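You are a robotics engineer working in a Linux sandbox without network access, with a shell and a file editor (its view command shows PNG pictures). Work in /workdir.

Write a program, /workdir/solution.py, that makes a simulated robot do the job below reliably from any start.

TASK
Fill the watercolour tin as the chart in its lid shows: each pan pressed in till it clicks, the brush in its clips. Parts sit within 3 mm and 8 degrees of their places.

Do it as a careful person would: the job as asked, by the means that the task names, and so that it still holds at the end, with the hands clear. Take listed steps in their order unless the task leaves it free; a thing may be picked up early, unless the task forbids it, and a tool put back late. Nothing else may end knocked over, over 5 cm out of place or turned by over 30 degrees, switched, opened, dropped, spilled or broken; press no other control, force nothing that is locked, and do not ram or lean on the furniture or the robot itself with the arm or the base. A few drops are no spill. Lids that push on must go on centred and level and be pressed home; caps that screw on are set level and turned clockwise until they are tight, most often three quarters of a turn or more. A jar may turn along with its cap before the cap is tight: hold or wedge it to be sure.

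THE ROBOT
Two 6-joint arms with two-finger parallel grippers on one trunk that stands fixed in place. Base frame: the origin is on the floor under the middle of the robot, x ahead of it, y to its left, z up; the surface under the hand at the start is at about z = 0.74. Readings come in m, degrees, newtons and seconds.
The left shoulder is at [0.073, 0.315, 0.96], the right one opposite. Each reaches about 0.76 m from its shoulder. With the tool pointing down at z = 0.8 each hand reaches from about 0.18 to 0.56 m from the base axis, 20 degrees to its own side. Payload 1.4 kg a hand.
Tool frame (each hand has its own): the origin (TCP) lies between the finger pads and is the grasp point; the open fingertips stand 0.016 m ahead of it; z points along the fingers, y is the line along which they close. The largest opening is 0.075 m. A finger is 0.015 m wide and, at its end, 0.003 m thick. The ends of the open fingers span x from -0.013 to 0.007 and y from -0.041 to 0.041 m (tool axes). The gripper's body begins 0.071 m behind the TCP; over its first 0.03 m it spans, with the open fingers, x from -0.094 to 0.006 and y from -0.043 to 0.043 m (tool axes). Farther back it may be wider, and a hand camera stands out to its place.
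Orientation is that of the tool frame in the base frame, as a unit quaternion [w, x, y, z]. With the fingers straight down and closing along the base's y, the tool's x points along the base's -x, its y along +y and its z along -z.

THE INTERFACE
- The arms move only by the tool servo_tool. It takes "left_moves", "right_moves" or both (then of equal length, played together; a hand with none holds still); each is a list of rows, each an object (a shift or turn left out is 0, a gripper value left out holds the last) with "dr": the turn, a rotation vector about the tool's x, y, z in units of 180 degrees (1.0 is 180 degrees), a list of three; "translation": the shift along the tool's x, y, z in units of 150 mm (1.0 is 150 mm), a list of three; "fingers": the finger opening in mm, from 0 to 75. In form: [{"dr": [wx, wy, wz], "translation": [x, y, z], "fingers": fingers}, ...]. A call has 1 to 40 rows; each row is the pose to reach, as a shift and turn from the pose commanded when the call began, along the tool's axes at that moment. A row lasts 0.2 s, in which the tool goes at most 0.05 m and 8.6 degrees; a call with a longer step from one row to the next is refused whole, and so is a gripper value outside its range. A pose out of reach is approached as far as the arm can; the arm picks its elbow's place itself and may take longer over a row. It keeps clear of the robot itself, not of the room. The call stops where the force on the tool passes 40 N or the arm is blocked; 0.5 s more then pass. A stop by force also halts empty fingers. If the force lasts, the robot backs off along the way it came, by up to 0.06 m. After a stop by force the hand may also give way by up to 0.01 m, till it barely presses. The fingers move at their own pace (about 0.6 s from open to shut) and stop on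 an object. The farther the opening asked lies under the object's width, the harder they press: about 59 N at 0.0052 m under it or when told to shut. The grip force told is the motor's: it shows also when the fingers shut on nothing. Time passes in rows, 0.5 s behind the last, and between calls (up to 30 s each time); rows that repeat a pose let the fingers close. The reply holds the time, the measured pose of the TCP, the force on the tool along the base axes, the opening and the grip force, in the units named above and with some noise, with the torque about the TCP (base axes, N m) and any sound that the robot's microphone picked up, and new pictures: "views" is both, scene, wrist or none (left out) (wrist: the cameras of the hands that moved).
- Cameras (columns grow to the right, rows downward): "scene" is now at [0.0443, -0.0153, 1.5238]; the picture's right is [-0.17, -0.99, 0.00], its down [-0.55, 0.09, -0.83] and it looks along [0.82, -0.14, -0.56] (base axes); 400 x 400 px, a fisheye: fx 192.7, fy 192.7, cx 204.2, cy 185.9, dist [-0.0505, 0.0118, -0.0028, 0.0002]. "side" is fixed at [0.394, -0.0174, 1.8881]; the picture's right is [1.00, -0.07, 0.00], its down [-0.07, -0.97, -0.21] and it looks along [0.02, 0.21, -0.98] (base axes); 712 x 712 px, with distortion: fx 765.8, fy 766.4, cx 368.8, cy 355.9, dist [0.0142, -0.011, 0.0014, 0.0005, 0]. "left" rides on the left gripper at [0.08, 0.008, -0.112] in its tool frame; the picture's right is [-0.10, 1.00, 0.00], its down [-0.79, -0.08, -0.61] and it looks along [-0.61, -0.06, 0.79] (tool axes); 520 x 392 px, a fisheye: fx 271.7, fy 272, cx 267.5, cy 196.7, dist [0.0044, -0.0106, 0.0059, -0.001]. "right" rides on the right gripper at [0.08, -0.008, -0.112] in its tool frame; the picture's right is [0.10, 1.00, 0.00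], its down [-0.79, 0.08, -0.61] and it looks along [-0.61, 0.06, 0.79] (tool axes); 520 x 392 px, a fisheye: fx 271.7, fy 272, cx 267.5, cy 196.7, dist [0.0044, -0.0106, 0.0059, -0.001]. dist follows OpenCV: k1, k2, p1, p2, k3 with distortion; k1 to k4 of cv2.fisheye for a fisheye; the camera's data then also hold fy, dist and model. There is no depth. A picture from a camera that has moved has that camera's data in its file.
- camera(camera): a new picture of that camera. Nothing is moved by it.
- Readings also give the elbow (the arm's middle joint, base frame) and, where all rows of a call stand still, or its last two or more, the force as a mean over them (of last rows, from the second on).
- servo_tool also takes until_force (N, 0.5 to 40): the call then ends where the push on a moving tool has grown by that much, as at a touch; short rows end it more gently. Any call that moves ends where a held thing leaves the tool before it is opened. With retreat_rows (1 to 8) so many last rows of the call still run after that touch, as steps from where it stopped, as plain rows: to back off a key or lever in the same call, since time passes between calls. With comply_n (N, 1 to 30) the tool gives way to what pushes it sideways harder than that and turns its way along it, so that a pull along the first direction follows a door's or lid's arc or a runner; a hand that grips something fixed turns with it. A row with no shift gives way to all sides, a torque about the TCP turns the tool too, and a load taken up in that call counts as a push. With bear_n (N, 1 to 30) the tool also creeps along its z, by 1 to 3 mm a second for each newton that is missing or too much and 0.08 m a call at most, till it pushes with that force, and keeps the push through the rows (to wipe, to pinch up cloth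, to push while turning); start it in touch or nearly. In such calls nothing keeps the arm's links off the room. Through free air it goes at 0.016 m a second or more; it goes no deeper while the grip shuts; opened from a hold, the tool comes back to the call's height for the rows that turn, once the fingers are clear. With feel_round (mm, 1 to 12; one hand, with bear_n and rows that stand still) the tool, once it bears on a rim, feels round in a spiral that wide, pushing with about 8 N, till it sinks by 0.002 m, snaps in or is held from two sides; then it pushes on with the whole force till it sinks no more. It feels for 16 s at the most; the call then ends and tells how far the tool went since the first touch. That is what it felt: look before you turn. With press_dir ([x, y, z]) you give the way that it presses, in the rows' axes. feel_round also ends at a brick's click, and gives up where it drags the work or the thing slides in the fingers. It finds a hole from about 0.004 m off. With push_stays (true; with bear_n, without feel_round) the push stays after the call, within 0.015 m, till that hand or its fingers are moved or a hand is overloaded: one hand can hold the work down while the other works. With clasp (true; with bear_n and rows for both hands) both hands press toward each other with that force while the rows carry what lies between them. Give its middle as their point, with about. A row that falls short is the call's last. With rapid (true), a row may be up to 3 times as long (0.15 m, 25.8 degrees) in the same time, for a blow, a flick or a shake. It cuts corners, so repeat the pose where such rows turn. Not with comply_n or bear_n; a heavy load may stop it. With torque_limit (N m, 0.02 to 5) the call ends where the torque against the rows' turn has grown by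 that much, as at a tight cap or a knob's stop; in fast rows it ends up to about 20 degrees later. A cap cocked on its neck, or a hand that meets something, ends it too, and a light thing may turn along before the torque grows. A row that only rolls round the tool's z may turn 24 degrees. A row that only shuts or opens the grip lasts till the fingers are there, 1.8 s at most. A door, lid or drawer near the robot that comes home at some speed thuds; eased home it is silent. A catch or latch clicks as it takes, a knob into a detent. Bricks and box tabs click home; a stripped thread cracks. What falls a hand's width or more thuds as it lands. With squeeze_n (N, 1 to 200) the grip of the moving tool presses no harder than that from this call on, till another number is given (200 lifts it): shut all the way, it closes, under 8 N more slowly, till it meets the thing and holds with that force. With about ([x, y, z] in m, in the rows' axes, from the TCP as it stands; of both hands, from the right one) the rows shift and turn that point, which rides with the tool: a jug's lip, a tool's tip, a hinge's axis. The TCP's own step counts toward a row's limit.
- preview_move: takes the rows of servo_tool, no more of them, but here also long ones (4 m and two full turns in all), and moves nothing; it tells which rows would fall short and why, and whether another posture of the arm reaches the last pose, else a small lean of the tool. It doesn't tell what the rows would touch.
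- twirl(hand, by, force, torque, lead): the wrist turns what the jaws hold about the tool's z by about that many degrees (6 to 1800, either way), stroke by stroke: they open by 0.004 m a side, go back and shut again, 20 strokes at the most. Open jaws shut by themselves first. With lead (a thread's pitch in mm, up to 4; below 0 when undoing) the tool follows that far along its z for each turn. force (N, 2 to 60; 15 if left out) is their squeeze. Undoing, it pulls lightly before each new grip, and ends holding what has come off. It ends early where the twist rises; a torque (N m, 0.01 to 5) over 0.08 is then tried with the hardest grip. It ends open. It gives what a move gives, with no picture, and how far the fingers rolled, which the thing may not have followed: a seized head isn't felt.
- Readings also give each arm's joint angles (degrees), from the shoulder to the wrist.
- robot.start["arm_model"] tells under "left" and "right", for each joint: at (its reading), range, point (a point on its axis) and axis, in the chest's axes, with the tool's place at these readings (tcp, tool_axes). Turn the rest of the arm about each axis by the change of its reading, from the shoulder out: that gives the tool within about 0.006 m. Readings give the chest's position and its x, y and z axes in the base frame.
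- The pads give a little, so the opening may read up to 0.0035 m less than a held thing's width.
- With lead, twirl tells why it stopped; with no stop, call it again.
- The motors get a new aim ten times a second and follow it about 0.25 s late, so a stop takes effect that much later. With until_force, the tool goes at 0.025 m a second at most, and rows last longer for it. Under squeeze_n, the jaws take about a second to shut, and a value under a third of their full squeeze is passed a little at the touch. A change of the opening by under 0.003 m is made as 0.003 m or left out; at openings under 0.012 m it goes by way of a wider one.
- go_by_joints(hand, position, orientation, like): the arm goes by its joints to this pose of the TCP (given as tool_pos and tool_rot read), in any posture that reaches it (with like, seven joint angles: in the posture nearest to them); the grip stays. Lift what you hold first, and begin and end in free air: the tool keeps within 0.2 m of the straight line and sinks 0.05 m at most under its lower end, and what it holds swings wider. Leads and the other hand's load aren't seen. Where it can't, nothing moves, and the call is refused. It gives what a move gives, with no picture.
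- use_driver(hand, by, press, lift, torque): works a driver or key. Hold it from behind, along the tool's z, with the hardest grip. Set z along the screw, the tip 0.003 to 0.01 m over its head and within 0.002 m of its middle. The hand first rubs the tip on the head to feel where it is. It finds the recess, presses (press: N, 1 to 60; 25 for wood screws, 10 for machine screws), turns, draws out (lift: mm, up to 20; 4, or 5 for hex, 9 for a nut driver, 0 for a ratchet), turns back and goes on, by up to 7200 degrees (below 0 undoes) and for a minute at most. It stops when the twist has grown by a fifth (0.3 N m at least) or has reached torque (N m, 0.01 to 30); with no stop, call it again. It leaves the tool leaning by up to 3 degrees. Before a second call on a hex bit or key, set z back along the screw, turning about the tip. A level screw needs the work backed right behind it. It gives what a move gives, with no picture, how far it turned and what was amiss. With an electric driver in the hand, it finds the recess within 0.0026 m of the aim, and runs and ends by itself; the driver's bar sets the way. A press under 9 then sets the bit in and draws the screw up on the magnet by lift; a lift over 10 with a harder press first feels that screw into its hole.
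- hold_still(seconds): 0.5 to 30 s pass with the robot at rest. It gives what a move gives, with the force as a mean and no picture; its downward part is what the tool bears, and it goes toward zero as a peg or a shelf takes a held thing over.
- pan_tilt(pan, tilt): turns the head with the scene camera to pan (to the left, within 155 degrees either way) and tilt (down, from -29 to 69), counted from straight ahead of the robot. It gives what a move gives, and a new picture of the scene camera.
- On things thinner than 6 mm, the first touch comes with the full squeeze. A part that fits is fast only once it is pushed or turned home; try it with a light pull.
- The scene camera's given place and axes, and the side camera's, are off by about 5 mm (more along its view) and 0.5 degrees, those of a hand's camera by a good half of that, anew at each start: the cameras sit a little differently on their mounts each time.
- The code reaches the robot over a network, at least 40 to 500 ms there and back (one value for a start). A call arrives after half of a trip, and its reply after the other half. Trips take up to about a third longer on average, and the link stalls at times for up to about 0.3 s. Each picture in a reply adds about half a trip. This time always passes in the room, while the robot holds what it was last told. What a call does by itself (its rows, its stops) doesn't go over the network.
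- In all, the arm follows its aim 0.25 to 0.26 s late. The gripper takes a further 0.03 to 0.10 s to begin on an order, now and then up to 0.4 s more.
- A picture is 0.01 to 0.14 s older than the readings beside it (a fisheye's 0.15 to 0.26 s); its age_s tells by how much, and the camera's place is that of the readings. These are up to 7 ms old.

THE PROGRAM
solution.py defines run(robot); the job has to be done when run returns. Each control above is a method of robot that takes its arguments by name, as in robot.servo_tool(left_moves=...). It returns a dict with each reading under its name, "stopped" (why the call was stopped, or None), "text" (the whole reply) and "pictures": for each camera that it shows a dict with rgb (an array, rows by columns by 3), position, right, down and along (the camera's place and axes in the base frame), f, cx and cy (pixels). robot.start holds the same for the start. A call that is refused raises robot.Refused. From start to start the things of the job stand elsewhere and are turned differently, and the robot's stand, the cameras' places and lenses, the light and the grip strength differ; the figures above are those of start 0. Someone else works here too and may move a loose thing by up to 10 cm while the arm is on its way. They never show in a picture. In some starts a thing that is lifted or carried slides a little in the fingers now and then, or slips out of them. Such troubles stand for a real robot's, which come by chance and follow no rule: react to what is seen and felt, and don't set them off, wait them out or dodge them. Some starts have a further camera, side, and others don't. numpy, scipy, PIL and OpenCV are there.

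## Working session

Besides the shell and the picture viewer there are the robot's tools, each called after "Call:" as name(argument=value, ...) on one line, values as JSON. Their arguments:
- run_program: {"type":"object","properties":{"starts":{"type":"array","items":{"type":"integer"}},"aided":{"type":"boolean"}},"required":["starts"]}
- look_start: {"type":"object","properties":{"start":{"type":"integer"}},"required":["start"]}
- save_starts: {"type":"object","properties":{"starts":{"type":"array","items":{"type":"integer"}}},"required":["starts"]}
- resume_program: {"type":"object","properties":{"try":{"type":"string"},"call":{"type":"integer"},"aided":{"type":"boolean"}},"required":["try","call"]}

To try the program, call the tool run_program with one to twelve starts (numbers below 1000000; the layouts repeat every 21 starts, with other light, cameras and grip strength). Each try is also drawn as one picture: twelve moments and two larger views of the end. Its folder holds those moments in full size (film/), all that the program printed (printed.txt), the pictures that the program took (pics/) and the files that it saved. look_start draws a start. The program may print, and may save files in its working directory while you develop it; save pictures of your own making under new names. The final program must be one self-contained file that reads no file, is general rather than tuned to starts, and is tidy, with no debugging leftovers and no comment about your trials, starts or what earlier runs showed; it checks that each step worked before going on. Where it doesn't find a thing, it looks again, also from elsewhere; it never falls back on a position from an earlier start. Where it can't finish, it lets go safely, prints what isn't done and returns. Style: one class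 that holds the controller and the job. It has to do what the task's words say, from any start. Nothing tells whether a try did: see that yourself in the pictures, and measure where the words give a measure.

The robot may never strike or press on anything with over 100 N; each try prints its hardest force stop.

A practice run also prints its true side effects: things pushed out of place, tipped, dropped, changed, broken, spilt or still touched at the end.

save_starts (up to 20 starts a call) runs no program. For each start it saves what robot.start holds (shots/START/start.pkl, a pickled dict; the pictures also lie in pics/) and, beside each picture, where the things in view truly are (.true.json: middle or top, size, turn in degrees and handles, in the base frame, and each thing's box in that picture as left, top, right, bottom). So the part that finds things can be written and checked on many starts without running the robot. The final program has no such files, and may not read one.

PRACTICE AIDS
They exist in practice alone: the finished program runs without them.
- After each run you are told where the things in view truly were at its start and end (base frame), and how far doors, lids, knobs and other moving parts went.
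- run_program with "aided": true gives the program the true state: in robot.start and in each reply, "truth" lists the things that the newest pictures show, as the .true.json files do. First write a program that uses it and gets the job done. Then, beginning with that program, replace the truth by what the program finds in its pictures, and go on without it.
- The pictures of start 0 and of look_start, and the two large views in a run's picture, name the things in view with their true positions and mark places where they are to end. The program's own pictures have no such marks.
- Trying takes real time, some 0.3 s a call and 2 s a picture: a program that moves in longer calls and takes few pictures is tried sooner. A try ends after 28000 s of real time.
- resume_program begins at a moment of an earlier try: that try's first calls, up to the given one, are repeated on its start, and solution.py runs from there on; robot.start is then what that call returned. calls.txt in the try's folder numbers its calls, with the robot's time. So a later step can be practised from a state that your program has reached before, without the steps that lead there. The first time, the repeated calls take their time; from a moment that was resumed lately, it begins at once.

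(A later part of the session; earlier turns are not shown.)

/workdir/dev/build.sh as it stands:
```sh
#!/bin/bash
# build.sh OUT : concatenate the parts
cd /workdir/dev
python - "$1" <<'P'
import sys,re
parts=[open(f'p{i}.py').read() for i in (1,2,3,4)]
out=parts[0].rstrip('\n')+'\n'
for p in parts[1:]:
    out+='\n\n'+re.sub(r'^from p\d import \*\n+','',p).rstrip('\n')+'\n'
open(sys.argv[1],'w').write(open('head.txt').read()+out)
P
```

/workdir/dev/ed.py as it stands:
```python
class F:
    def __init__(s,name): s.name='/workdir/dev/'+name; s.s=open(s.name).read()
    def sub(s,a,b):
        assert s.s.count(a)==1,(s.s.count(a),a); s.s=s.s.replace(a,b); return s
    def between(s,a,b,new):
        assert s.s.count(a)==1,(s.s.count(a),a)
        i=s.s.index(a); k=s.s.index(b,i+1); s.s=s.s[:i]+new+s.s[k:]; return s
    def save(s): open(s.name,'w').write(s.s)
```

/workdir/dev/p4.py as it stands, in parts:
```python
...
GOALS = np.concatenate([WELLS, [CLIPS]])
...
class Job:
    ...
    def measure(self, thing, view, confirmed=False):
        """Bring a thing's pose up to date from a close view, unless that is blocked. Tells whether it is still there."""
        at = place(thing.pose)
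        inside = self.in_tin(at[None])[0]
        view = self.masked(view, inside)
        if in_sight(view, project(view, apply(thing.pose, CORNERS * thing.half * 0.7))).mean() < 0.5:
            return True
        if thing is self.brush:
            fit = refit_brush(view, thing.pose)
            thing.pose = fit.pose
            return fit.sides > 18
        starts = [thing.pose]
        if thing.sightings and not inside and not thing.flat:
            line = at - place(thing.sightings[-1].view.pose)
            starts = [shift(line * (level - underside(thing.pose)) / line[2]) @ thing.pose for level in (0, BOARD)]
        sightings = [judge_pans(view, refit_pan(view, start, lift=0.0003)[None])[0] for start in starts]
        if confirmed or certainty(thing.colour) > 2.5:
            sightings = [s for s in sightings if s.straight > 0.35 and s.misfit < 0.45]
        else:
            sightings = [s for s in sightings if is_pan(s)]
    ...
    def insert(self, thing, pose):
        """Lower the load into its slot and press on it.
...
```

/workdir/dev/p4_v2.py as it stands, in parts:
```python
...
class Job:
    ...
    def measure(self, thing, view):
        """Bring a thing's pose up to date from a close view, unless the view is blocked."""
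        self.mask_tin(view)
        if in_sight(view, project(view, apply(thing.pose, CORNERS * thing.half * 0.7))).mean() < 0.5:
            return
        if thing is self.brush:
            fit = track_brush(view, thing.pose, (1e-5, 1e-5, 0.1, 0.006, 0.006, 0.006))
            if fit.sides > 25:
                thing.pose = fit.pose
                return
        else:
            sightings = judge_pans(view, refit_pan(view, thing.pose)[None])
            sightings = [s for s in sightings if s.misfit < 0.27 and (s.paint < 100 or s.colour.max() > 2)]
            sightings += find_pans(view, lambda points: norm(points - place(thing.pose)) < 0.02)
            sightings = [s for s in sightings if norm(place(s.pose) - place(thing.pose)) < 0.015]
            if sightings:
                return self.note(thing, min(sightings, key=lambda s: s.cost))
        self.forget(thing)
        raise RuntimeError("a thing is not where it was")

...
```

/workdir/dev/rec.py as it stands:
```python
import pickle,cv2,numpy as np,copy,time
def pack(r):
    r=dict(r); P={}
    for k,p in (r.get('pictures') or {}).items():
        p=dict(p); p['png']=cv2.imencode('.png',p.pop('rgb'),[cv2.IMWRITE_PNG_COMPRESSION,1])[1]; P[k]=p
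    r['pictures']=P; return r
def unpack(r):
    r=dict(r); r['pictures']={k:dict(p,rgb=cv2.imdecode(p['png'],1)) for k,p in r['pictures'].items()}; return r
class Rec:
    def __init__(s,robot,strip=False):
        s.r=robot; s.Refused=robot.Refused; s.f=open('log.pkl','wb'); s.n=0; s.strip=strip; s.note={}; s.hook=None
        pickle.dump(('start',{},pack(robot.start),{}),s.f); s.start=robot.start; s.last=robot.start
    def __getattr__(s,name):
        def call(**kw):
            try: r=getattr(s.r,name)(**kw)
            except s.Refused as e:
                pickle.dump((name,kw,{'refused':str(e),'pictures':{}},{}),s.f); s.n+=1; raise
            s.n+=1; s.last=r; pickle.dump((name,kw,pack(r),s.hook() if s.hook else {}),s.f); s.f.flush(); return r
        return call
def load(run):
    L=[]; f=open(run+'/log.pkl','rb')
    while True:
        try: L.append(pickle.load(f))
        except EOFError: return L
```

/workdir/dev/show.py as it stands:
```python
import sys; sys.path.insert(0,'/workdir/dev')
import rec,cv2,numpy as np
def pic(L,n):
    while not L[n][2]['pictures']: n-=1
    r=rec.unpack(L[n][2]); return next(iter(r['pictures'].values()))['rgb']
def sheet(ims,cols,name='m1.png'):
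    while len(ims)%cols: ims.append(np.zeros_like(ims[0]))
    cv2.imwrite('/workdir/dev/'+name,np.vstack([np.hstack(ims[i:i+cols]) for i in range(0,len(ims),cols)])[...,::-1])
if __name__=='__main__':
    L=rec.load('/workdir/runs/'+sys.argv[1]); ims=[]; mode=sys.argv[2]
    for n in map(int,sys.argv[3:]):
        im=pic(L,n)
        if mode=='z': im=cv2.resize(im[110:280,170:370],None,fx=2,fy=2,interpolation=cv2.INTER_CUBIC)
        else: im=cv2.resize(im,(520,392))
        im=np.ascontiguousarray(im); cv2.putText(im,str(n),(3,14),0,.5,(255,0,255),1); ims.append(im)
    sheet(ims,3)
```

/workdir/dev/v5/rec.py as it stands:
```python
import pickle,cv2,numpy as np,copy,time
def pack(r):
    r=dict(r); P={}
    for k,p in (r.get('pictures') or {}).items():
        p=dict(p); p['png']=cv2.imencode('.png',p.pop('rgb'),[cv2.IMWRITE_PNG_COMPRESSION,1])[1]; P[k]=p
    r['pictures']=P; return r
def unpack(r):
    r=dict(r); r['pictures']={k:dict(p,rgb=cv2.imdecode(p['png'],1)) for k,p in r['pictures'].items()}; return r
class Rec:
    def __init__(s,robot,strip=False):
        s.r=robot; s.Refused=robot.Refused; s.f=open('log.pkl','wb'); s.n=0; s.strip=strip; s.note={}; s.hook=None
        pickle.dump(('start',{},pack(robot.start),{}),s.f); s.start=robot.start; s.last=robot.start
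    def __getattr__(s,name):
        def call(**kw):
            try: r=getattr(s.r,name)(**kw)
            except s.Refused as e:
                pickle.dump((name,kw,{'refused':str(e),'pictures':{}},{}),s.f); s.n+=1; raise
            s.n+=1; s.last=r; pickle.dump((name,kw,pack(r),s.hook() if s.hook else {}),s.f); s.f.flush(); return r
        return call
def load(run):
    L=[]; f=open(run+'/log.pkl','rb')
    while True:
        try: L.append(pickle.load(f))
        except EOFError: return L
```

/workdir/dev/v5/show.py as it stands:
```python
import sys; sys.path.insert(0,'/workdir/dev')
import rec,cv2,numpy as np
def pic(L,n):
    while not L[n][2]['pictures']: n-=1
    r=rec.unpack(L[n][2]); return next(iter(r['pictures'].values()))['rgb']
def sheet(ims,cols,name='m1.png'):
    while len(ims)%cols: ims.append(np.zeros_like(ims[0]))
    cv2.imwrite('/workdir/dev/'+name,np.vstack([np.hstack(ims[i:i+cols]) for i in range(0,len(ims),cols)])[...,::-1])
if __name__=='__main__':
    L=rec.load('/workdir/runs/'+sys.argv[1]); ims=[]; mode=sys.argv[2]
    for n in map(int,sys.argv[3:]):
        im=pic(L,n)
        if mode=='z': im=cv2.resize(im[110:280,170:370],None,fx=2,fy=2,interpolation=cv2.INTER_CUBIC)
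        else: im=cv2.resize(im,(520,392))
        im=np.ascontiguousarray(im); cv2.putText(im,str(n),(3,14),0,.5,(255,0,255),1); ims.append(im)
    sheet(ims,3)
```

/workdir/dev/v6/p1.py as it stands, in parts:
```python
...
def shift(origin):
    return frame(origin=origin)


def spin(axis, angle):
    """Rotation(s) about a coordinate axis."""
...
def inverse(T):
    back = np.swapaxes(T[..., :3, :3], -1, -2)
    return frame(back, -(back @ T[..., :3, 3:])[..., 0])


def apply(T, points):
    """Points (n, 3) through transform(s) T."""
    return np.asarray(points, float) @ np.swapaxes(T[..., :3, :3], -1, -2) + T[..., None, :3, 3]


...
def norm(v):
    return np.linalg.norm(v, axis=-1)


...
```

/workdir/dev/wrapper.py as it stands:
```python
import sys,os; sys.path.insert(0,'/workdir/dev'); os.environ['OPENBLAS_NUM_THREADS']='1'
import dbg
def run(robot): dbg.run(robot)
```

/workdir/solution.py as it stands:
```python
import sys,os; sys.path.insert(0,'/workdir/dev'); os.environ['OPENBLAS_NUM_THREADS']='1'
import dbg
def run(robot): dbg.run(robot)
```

```bash
cd /workdir/dev; python show.py 032_start16 f 588 605 2>&1 | tail -2
```

```text
(no output)
```

View /workdir/dev/m1.png

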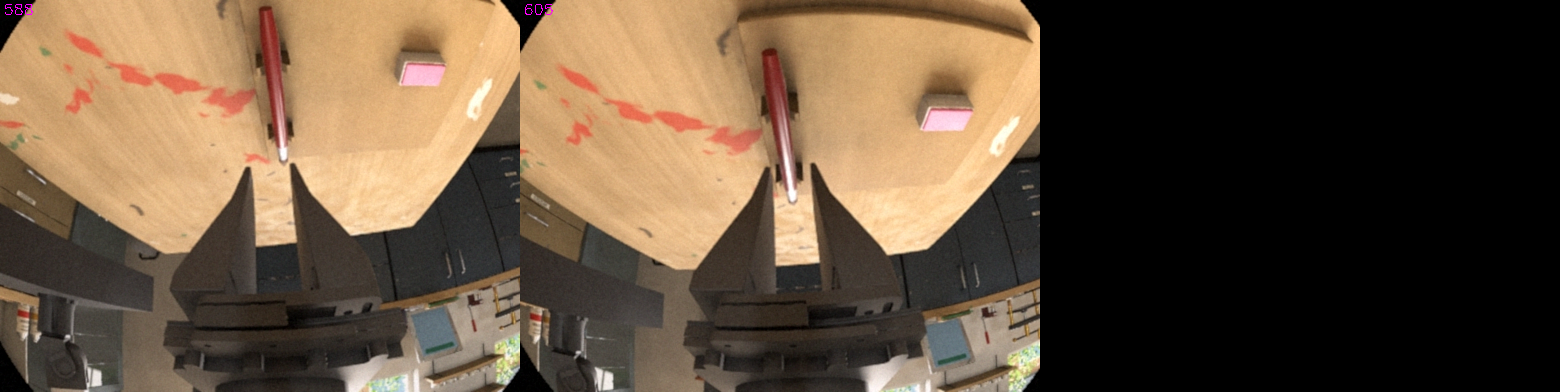

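```bash
cd /workdir/dev; cat > /tmp/e.py <<'E'
import sys; sys.path.insert(0,'/workdir/dev')
from ed import F
F('p4.py').sub('''            thing.pose = fit.pose
            return fit.sides > 18
''','''            if fit.sides > 25:
                thing.pose = fit.pose
            return fit.sides > 12
''').save()
E
python /tmp/e.py; ./build.sh /workdir/solution.py; cd ..; python -c "import solution"; python -m pyflakes solution.py 2>&1 | head
```

```text
python3.13: No module named pyflakes
```

Call:
run_program(starts=[43,44,45,49])

```text
start 43: the program ran to its end; ended at 1189 s after 483 calls; force stops 0; side effects: none; picture: runs/033_start43/film.png
truly, at the start (base frame, m): watercolour tin middle [0.519, -0.097, 0.746], turned 23.0 degrees; travel brush middle [0.476, -0.27, 0.762], turned -90.0 degrees; gamboge pan middle [0.503, 0.223, 0.754], turned 170.0 degrees; cadmium pan middle [0.524, -0.328, 0.754], turned 145.0 degrees; crimson pan middle [0.485, 0.064, 0.751], turned -137.0 degrees; mauve pan middle [0.582, -0.302, 0.754], turned -59.0 degrees; cobalt pan middle [0.482, 0.13, 0.754], turned -88.0 degrees; viridian pan middle [0.575, 0.218, 0.754], turned 1.0 degrees; umber pan middle [0.533, -0.208, 0.754], turned -104.0 degrees; lampblack pan middle [0.456, 0.234, 0.75], turned -133.0 degrees; brush board middle [0.538, -0.27, 0.751], turned -90.0 degrees; rose pan middle [0.568, -0.251, 0.754], turned -90.0 degrees
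truly, at the end (base frame, m): watercolour tin middle [0.519, -0.096, 0.746], turned 23.0 degrees; travel brush middle [0.53, -0.124, 0.752], turned 23.0 degrees; gamboge pan middle [0.445, -0.118, 0.751], turned -157.0 degrees; cadmium pan middle [0.465, -0.11, 0.751], turned -157.0 degrees; crimson pan middle [0.485, -0.101, 0.751], turned 23.0 degrees; mauve pan middle [0.506, -0.093, 0.751], turned 23.0 degrees; cobalt pan middle [0.526, -0.084, 0.751], turned 23.0 degrees; viridian pan middle [0.546, -0.075, 0.751], turned 23.0 degrees; umber pan middle [0.566, -0.067, 0.751], turned -157.0 degrees; lampblack pan middle [0.587, -0.058, 0.751], turned 23.0 degrees; brush board middle [0.539, -0.27, 0.751], turned -90.0 degrees; rose pan middle [0.568, -0.251, 0.754], turned -90.0 degrees
truly, parts that move: watercolour tin lid turns from 0 (shut) to 112 (open) degrees: 112 at the start, 111.9 to 112 on the way, 112 at the end
The tin is filled.

start 44: the program ran to its end; ended at 1426 s after 488 calls; force stops 0; side effects: none; picture: runs/033_start44/film.png
truly, at the start (base frame, m): watercolour tin middle [0.456, 0.006, 0.746], turned 164.0 degrees; travel brush middle [0.426, -0.17, 0.762], turned -90.0 degrees; gamboge pan middle [0.51, 0.221, 0.754], turned 79.0 degrees; cadmium pan middle [0.483, -0.102, 0.754], turned 81.0 degrees; crimson pan middle [0.387, 0.171, 0.75], turned 96.0 degrees; mauve pan middle [0.455, -0.249, 0.753], turned -9.0 degrees; cobalt pan middle [0.559, 0.314, 0.752], turned 24.0 degrees; viridian pan middle [0.42, 0.313, 0.754], turned 167.0 degrees; umber pan middle [0.518, -0.189, 0.754], turned -90.0 degrees; lampblack pan middle [0.468, 0.297, 0.754], turned -90.0 degrees; pan board middle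 [0.481, 0.241, 0.744], turned -95.0 degrees; turquoise pan middle [0.513, 0.188, 0.754], turned -95.0 degrees; watercolour tin lid middle [0.437, -0.062, 0.795], turned to 112.0 degrees (shut 0.0, open 112.0); brush board middle [0.488, -0.17, 0.751], turned -90.0 degrees; rose pan middle [0.518, -0.151, 0.754], turned -90.0 degrees
truly, at the end (base frame, m): watercolour tin middle [0.455, 0.004, 0.746], turned 164.0 degrees; travel brush middle [0.463, 0.033, 0.752], turned 164.0 degrees; gamboge pan middle [0.526, -0.025, 0.751], turned 165.0 degrees; cadmium pan middle [0.505, -0.019, 0.751], turned 164.0 degrees; crimson pan middle [0.484, -0.013, 0.751], turned -16.0 degrees; mauve pan middle [0.463, -0.007, 0.751], turned -15.0 degrees; cobalt pan middle [0.442, -0.001, 0.751], turned 164.0 degrees; viridian pan middle [0.421, 0.005, 0.751], turned 164.0 degrees; umber pan middle [0.399, 0.011, 0.751], turned -16.0 degrees; lampblack pan middle [0.378, 0.017, 0.751], turned -16.0 degrees; pan board middle [0.481, 0.241, 0.744], turned -95.0 degrees; turquoise pan middle [0.513, 0.188, 0.754], turned -95.0 degrees; brush board middle [0.488, -0.17, 0.751], turned -90.0 degrees
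truly, parts that move: watercolour tin lid turns from 0 (shut) to 112 (open) degrees: 112 at the start, 107.5 to 112 on the way, 109.9 at the end; paper table etching paper drawer slides from 0 (shut) to 381 (open) mm: 0 at the start, 0 to 0 on the way, 0 at the end
A step failed: the thing is not where it was
The tin is filled.

start 45: the program ran to its end; ended at 1184 s after 468 calls; force stops 0; side effects: none; picture: runs/033_start45/film.png
truly, at the start (base frame, m): watercolour tin middle [0.513, 0.095, 0.746], turned 101.0 degrees; travel brush middle [0.426, -0.12, 0.762], turned -90.0 degrees; gamboge pan middle [0.468, 0.303, 0.754], turned 145.0 degrees; cadmium pan middle [0.533, -0.047, 0.754], turned 87.0 degrees; crimson pan middle [0.516, 0.333, 0.754], turned 127.0 degrees; mauve pan middle [0.474, -0.151, 0.754], turned 79.0 degrees; cobalt pan middle [0.419, 0.235, 0.754], turned -14.0 degrees; viridian pan middle [0.494, 0.386, 0.751], turned 162.0 degrees; umber pan middle [0.574, -0.123, 0.749], turned -177.0 degrees; lampblack pan middle [0.564, 0.361, 0.752], turned -39.0 degrees; pan board middle [0.486, 0.301, 0.744], turned -86.0 degrees; turquoise pan middle [0.526, 0.254, 0.754], turned -86.0 degrees; watercolour tin lid middle [0.444, 0.082, 0.795], turned to 112.0 degrees (shut 0.0, open 112.0); brush board middle [0.488, -0.12, 0.751], turned -90.0 degrees; rose pan middle [0.518, -0.101, 0.754], turned -90.0 degrees
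truly, at the end (base frame, m): watercolour tin middle [0.51, 0.094, 0.746], turned 101.0 degrees; travel brush middle [0.54, 0.1, 0.752], turned 101.0 degrees; gamboge pan middle [0.516, 0.017, 0.751], turned 101.0 degrees; cadmium pan middle [0.512, 0.039, 0.751], turned 101.0 degrees; crimson pan middle [0.508, 0.061, 0.751], turned 101.0 degrees; mauve pan middle [0.504, 0.082, 0.751], turned 101.0 degrees; cobalt pan middle [0.5, 0.104, 0.751], turned -79.0 degrees; viridian pan middle [0.496, 0.125, 0.751], turned 101.0 degrees; umber pan middle [0.492, 0.147, 0.751], turned -79.0 degrees; lampblack pan middle [0.487, 0.169, 0.751], turned -79.0 degrees; pan board middle [0.486, 0.301, 0.744], turned -86.0 degrees; turquoise pan middle [0.526, 0.254, 0.754], turned -86.0 degrees
truly, parts that move: watercolour tin lid turns from 0 (shut) to 112 (open) degrees: 112 at the start, 112 to 112 on the way, 112 at the end; paper table etching paper drawer slides from 0 (shut) to 381 (open) mm: 0 at the start, 0 to 0 on the way, 0 at the end
A step failed: the thing is not where it was
The tin is filled.

start 49: the program ran to its end; ended at 1558 s after 611 calls; force stops 0; side effects: none; picture: runs/033_start49/film.png
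truly, at the start (base frame, m): watercolour tin middle [0.52, 0.076, 0.746], turned 11.0 degrees; travel brush middle [0.476, -0.17, 0.762], turned -90.0 degrees; gamboge pan middle [0.448, 0.31, 0.746], turned -173.0 degrees; cadmium pan middle [0.522, -0.23, 0.754], turned 43.0 degrees; crimson pan middle [0.52, 0.335, 0.746], turned 89.0 degrees; mauve pan middle [0.622, -0.222, 0.751], turned -122.0 degrees; cobalt pan middle [0.558, 0.256, 0.754], turned -159.0 degrees; viridian pan middle [0.611, 0.255, 0.754], turned 132.0 degrees; umber pan middle [0.544, -0.096, 0.754], turned 47.0 degrees; lampblack pan middle [0.522, 0.202, 0.754], turned -108.0 degrees; watercolour tin lid middle [0.507, 0.146, 0.795], turned to 112.0 degrees (shut 0.0, open 112.0); pan board middle [0.538, 0.25, 0.744], turned -90.0 degrees; turquoise pan middle [0.575, 0.2, 0.754], turned -90.0 degrees; brush board middle [0.538, -0.17, 0.751], turned -90.0 degrees; rose pan middle [0.568, -0.151, 0.754], turned -90.0 degrees
truly, at the end (base frame, m): watercolour tin middle [0.519, 0.077, 0.746], turned 10.0 degrees; travel brush middle [0.526, 0.049, 0.752], turned 11.0 degrees; gamboge pan middle [0.442, 0.071, 0.751], turned -169.0 degrees; cadmium pan middle [0.463, 0.075, 0.751], turned 11.0 degrees; crimson pan middle [0.485, 0.079, 0.751], turned 11.0 degrees; mauve pan middle [0.507, 0.083, 0.751], turned -169.0 degrees; cobalt pan middle [0.528, 0.087, 0.751], turned -170.0 degrees; viridian pan middle [0.55, 0.091, 0.751], turned -170.0 degrees; umber pan middle [0.572, 0.095, 0.751], turned 11.0 degrees; lampblack pan middle [0.593, 0.099, 0.751], turned -170.0 degrees; pan board middle [0.538, 0.25, 0.744], turned -90.0 degrees
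truly, parts that move: watercolour tin lid turns from 0 (shut) to 112 (open) degrees: 112 at the start, 112 to 112 on the way, 112 at the end
A step failed: the thing is not where it was
A step failed: stopped in row 5 (right hand): the arm was blocked; the commanded pose is now the measured one
A step failed: stopped in row 5 (right hand): the arm was blocked; the commanded pose is now the measured one
The tin is filled.
```

```bash
cd /workdir; ls runs/033_start49 runs/033_start49/pics | head -20; head -c 600 runs/033_start49/printed.txt; grep -n -i -B3 -A3 "block" runs/033_start49/calls.txt | cut -c1-260 | head -30
```

```text
runs/033_start49:
calls.txt
film
film.png
pics
printed.txt
solution.py

runs/033_start49/pics:
000_left.json
000_left.png
000_right.json
000_right.png
000_scene.json
000_scene.png
000_side.json
000_side.png
003_left.json
003_left.png
006_left.json
A step failed: the thing is not where it was
A step failed: stopped in row 5 (right hand): the arm was blocked; the commanded pose is now the measured one
A step failed: stopped in row 5 (right hand): the arm was blocked; the commanded pose is now the measured one
The tin is filled.
```

View /workdir/runs/033_start49/film.png

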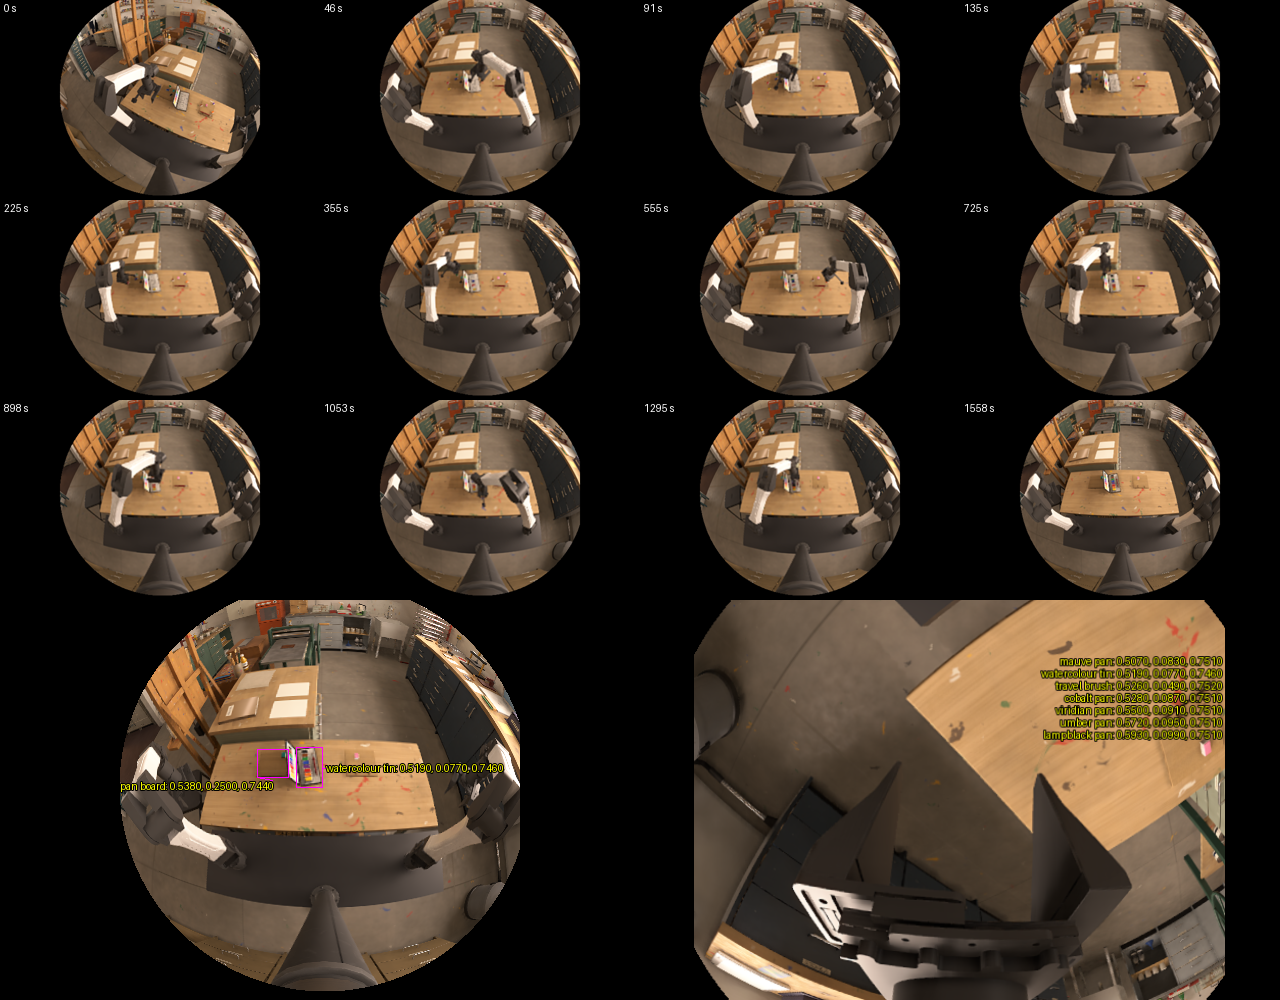

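```bash
cd /workdir; head -5 runs/033_start49/calls.txt; grep -n go_by runs/033_start49/calls.txt | cut -c1-120; cp solution.py dev/v6/solution_033.py; cp dev/wrapper.py solution.py
cat > dev/end.py <<'E'
# end.py RUNPREFIX : judge aided runs from their logs
import sys,glob,rec,numpy as np,re
from p4 import *
PN='gamboge cadmium crimson mauve cobalt viridian umber lampblack'.split(); PN=[n+' pan' for n in PN]+['travel brush']
for run in sorted(glob.glob('/workdir/runs/'+sys.argv[1]+'*'),key=lambda r:int(r.split('start')[1])):
    L=rec.load(run); T={}
    for e in L: T.update({t['name']:t for t in e[2].get('truth',[])}) if 'refused' not in e[2] else 0
    w=T['watercolour tin']; TT=shift([*w['centre'][:2],TABLE])@spin(2,w['yaw']*DEG)
    off=np.array([apply(inverse(TT@GOALS[k]),[T[n]['centre']])[0] for k,n in enumerate(PN)])*1e3
    txt=open(run+'/dbg.txt').read()
    print(run.split('/')[-1],'max xy %.1f z %s brush %s'%(norm(off[:8,:2]).max(),np.round(off[:8,2]).astype(int).max(),np.round(off[8],1)),txt.strip().split('\n')[-1],'|',[m[:40] for m in re.findall('failed: (.*)',txt) if 'not where' not in m])
E
cd dev; python end.py 032
```

```text
1 0.8 s go_by_joints
2 3.5 s servo_tool
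3 4.4 s servo_tool
4 6.5 s servo_tool
5 7.4 s servo_tool
1:1 0.8 s go_by_joints
7:7 11.4 s go_by_joints
14:14 23.9 s go_by_joints
32:32 73.3 s go_by_joints
222:222 544.4 s go_by_joints
256:256 630.7 s go_by_joints
280:280 696.1 s go_by_joints
325:325 821.2 s go_by_joints
329:329 831.5 s go_by_joints
337:337 853.7 s go_by_joints
341:341 864.6 s go_by_joints
353:353 906.7 s go_by_joints
383:383 979.5 s go_by_joints
407:407 1036.7 s go_by_joints
420:420 1070.0 s go_by_joints
448:448 1139.4 s go_by_joints
493:493 1268.5 s go_by_joints
032_start6 max xy 1.4 z 0 brush [ 0.8 -0.4  1. ] 576 t=1482 cpu 87 | []
032_start8 max xy 1.1 z 0 brush [-0.5 -0.7  0. ] 397 t=999 cpu 59 | []
032_start9 max xy 0.9 z 0 brush [-0.2 -0.1  0. ] 372 t=997 cpu 92 | []
032_start12 max xy 1.7 z 0 brush [-1.9 -0.5  0. ] 473 t=1136 cpu 72 | []
032_start14 max xy 0.7 z 0 brush [ 1.  -0.1  0. ] 479 t=1133 cpu 78 | []
032_start16 max xy 0.6 z 0 brush [-0.3 -0.1  0. ] 644 t=1790 cpu 129 | []
032_start17 max xy 0.9 z 0 brush [-1.7 -0.8  0. ] 423 t=1085 cpu 66 | []
032_start18 max xy 1.3 z 0 brush [0.2 0.4 0. ] 556 t=1366 cpu 95 | []
032_start19 max xy 0.7 z 0 brush [-0.5 -0.   0. ] 576 t=1364 cpu 96 | ['the fingers do not hold the thing', 'stopped in row 5 (right hand): the held ', 'the fingers do not hold the thing']
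032_start20 max xy 1.5 z 0 brush [-0.6 -0.2  0. ] 673 t=1967 cpu 122 | ['the fingers do not hold the thing', 'stopped in row 8 (right hand): the held ', 'the fingers do not hold the thing']
```

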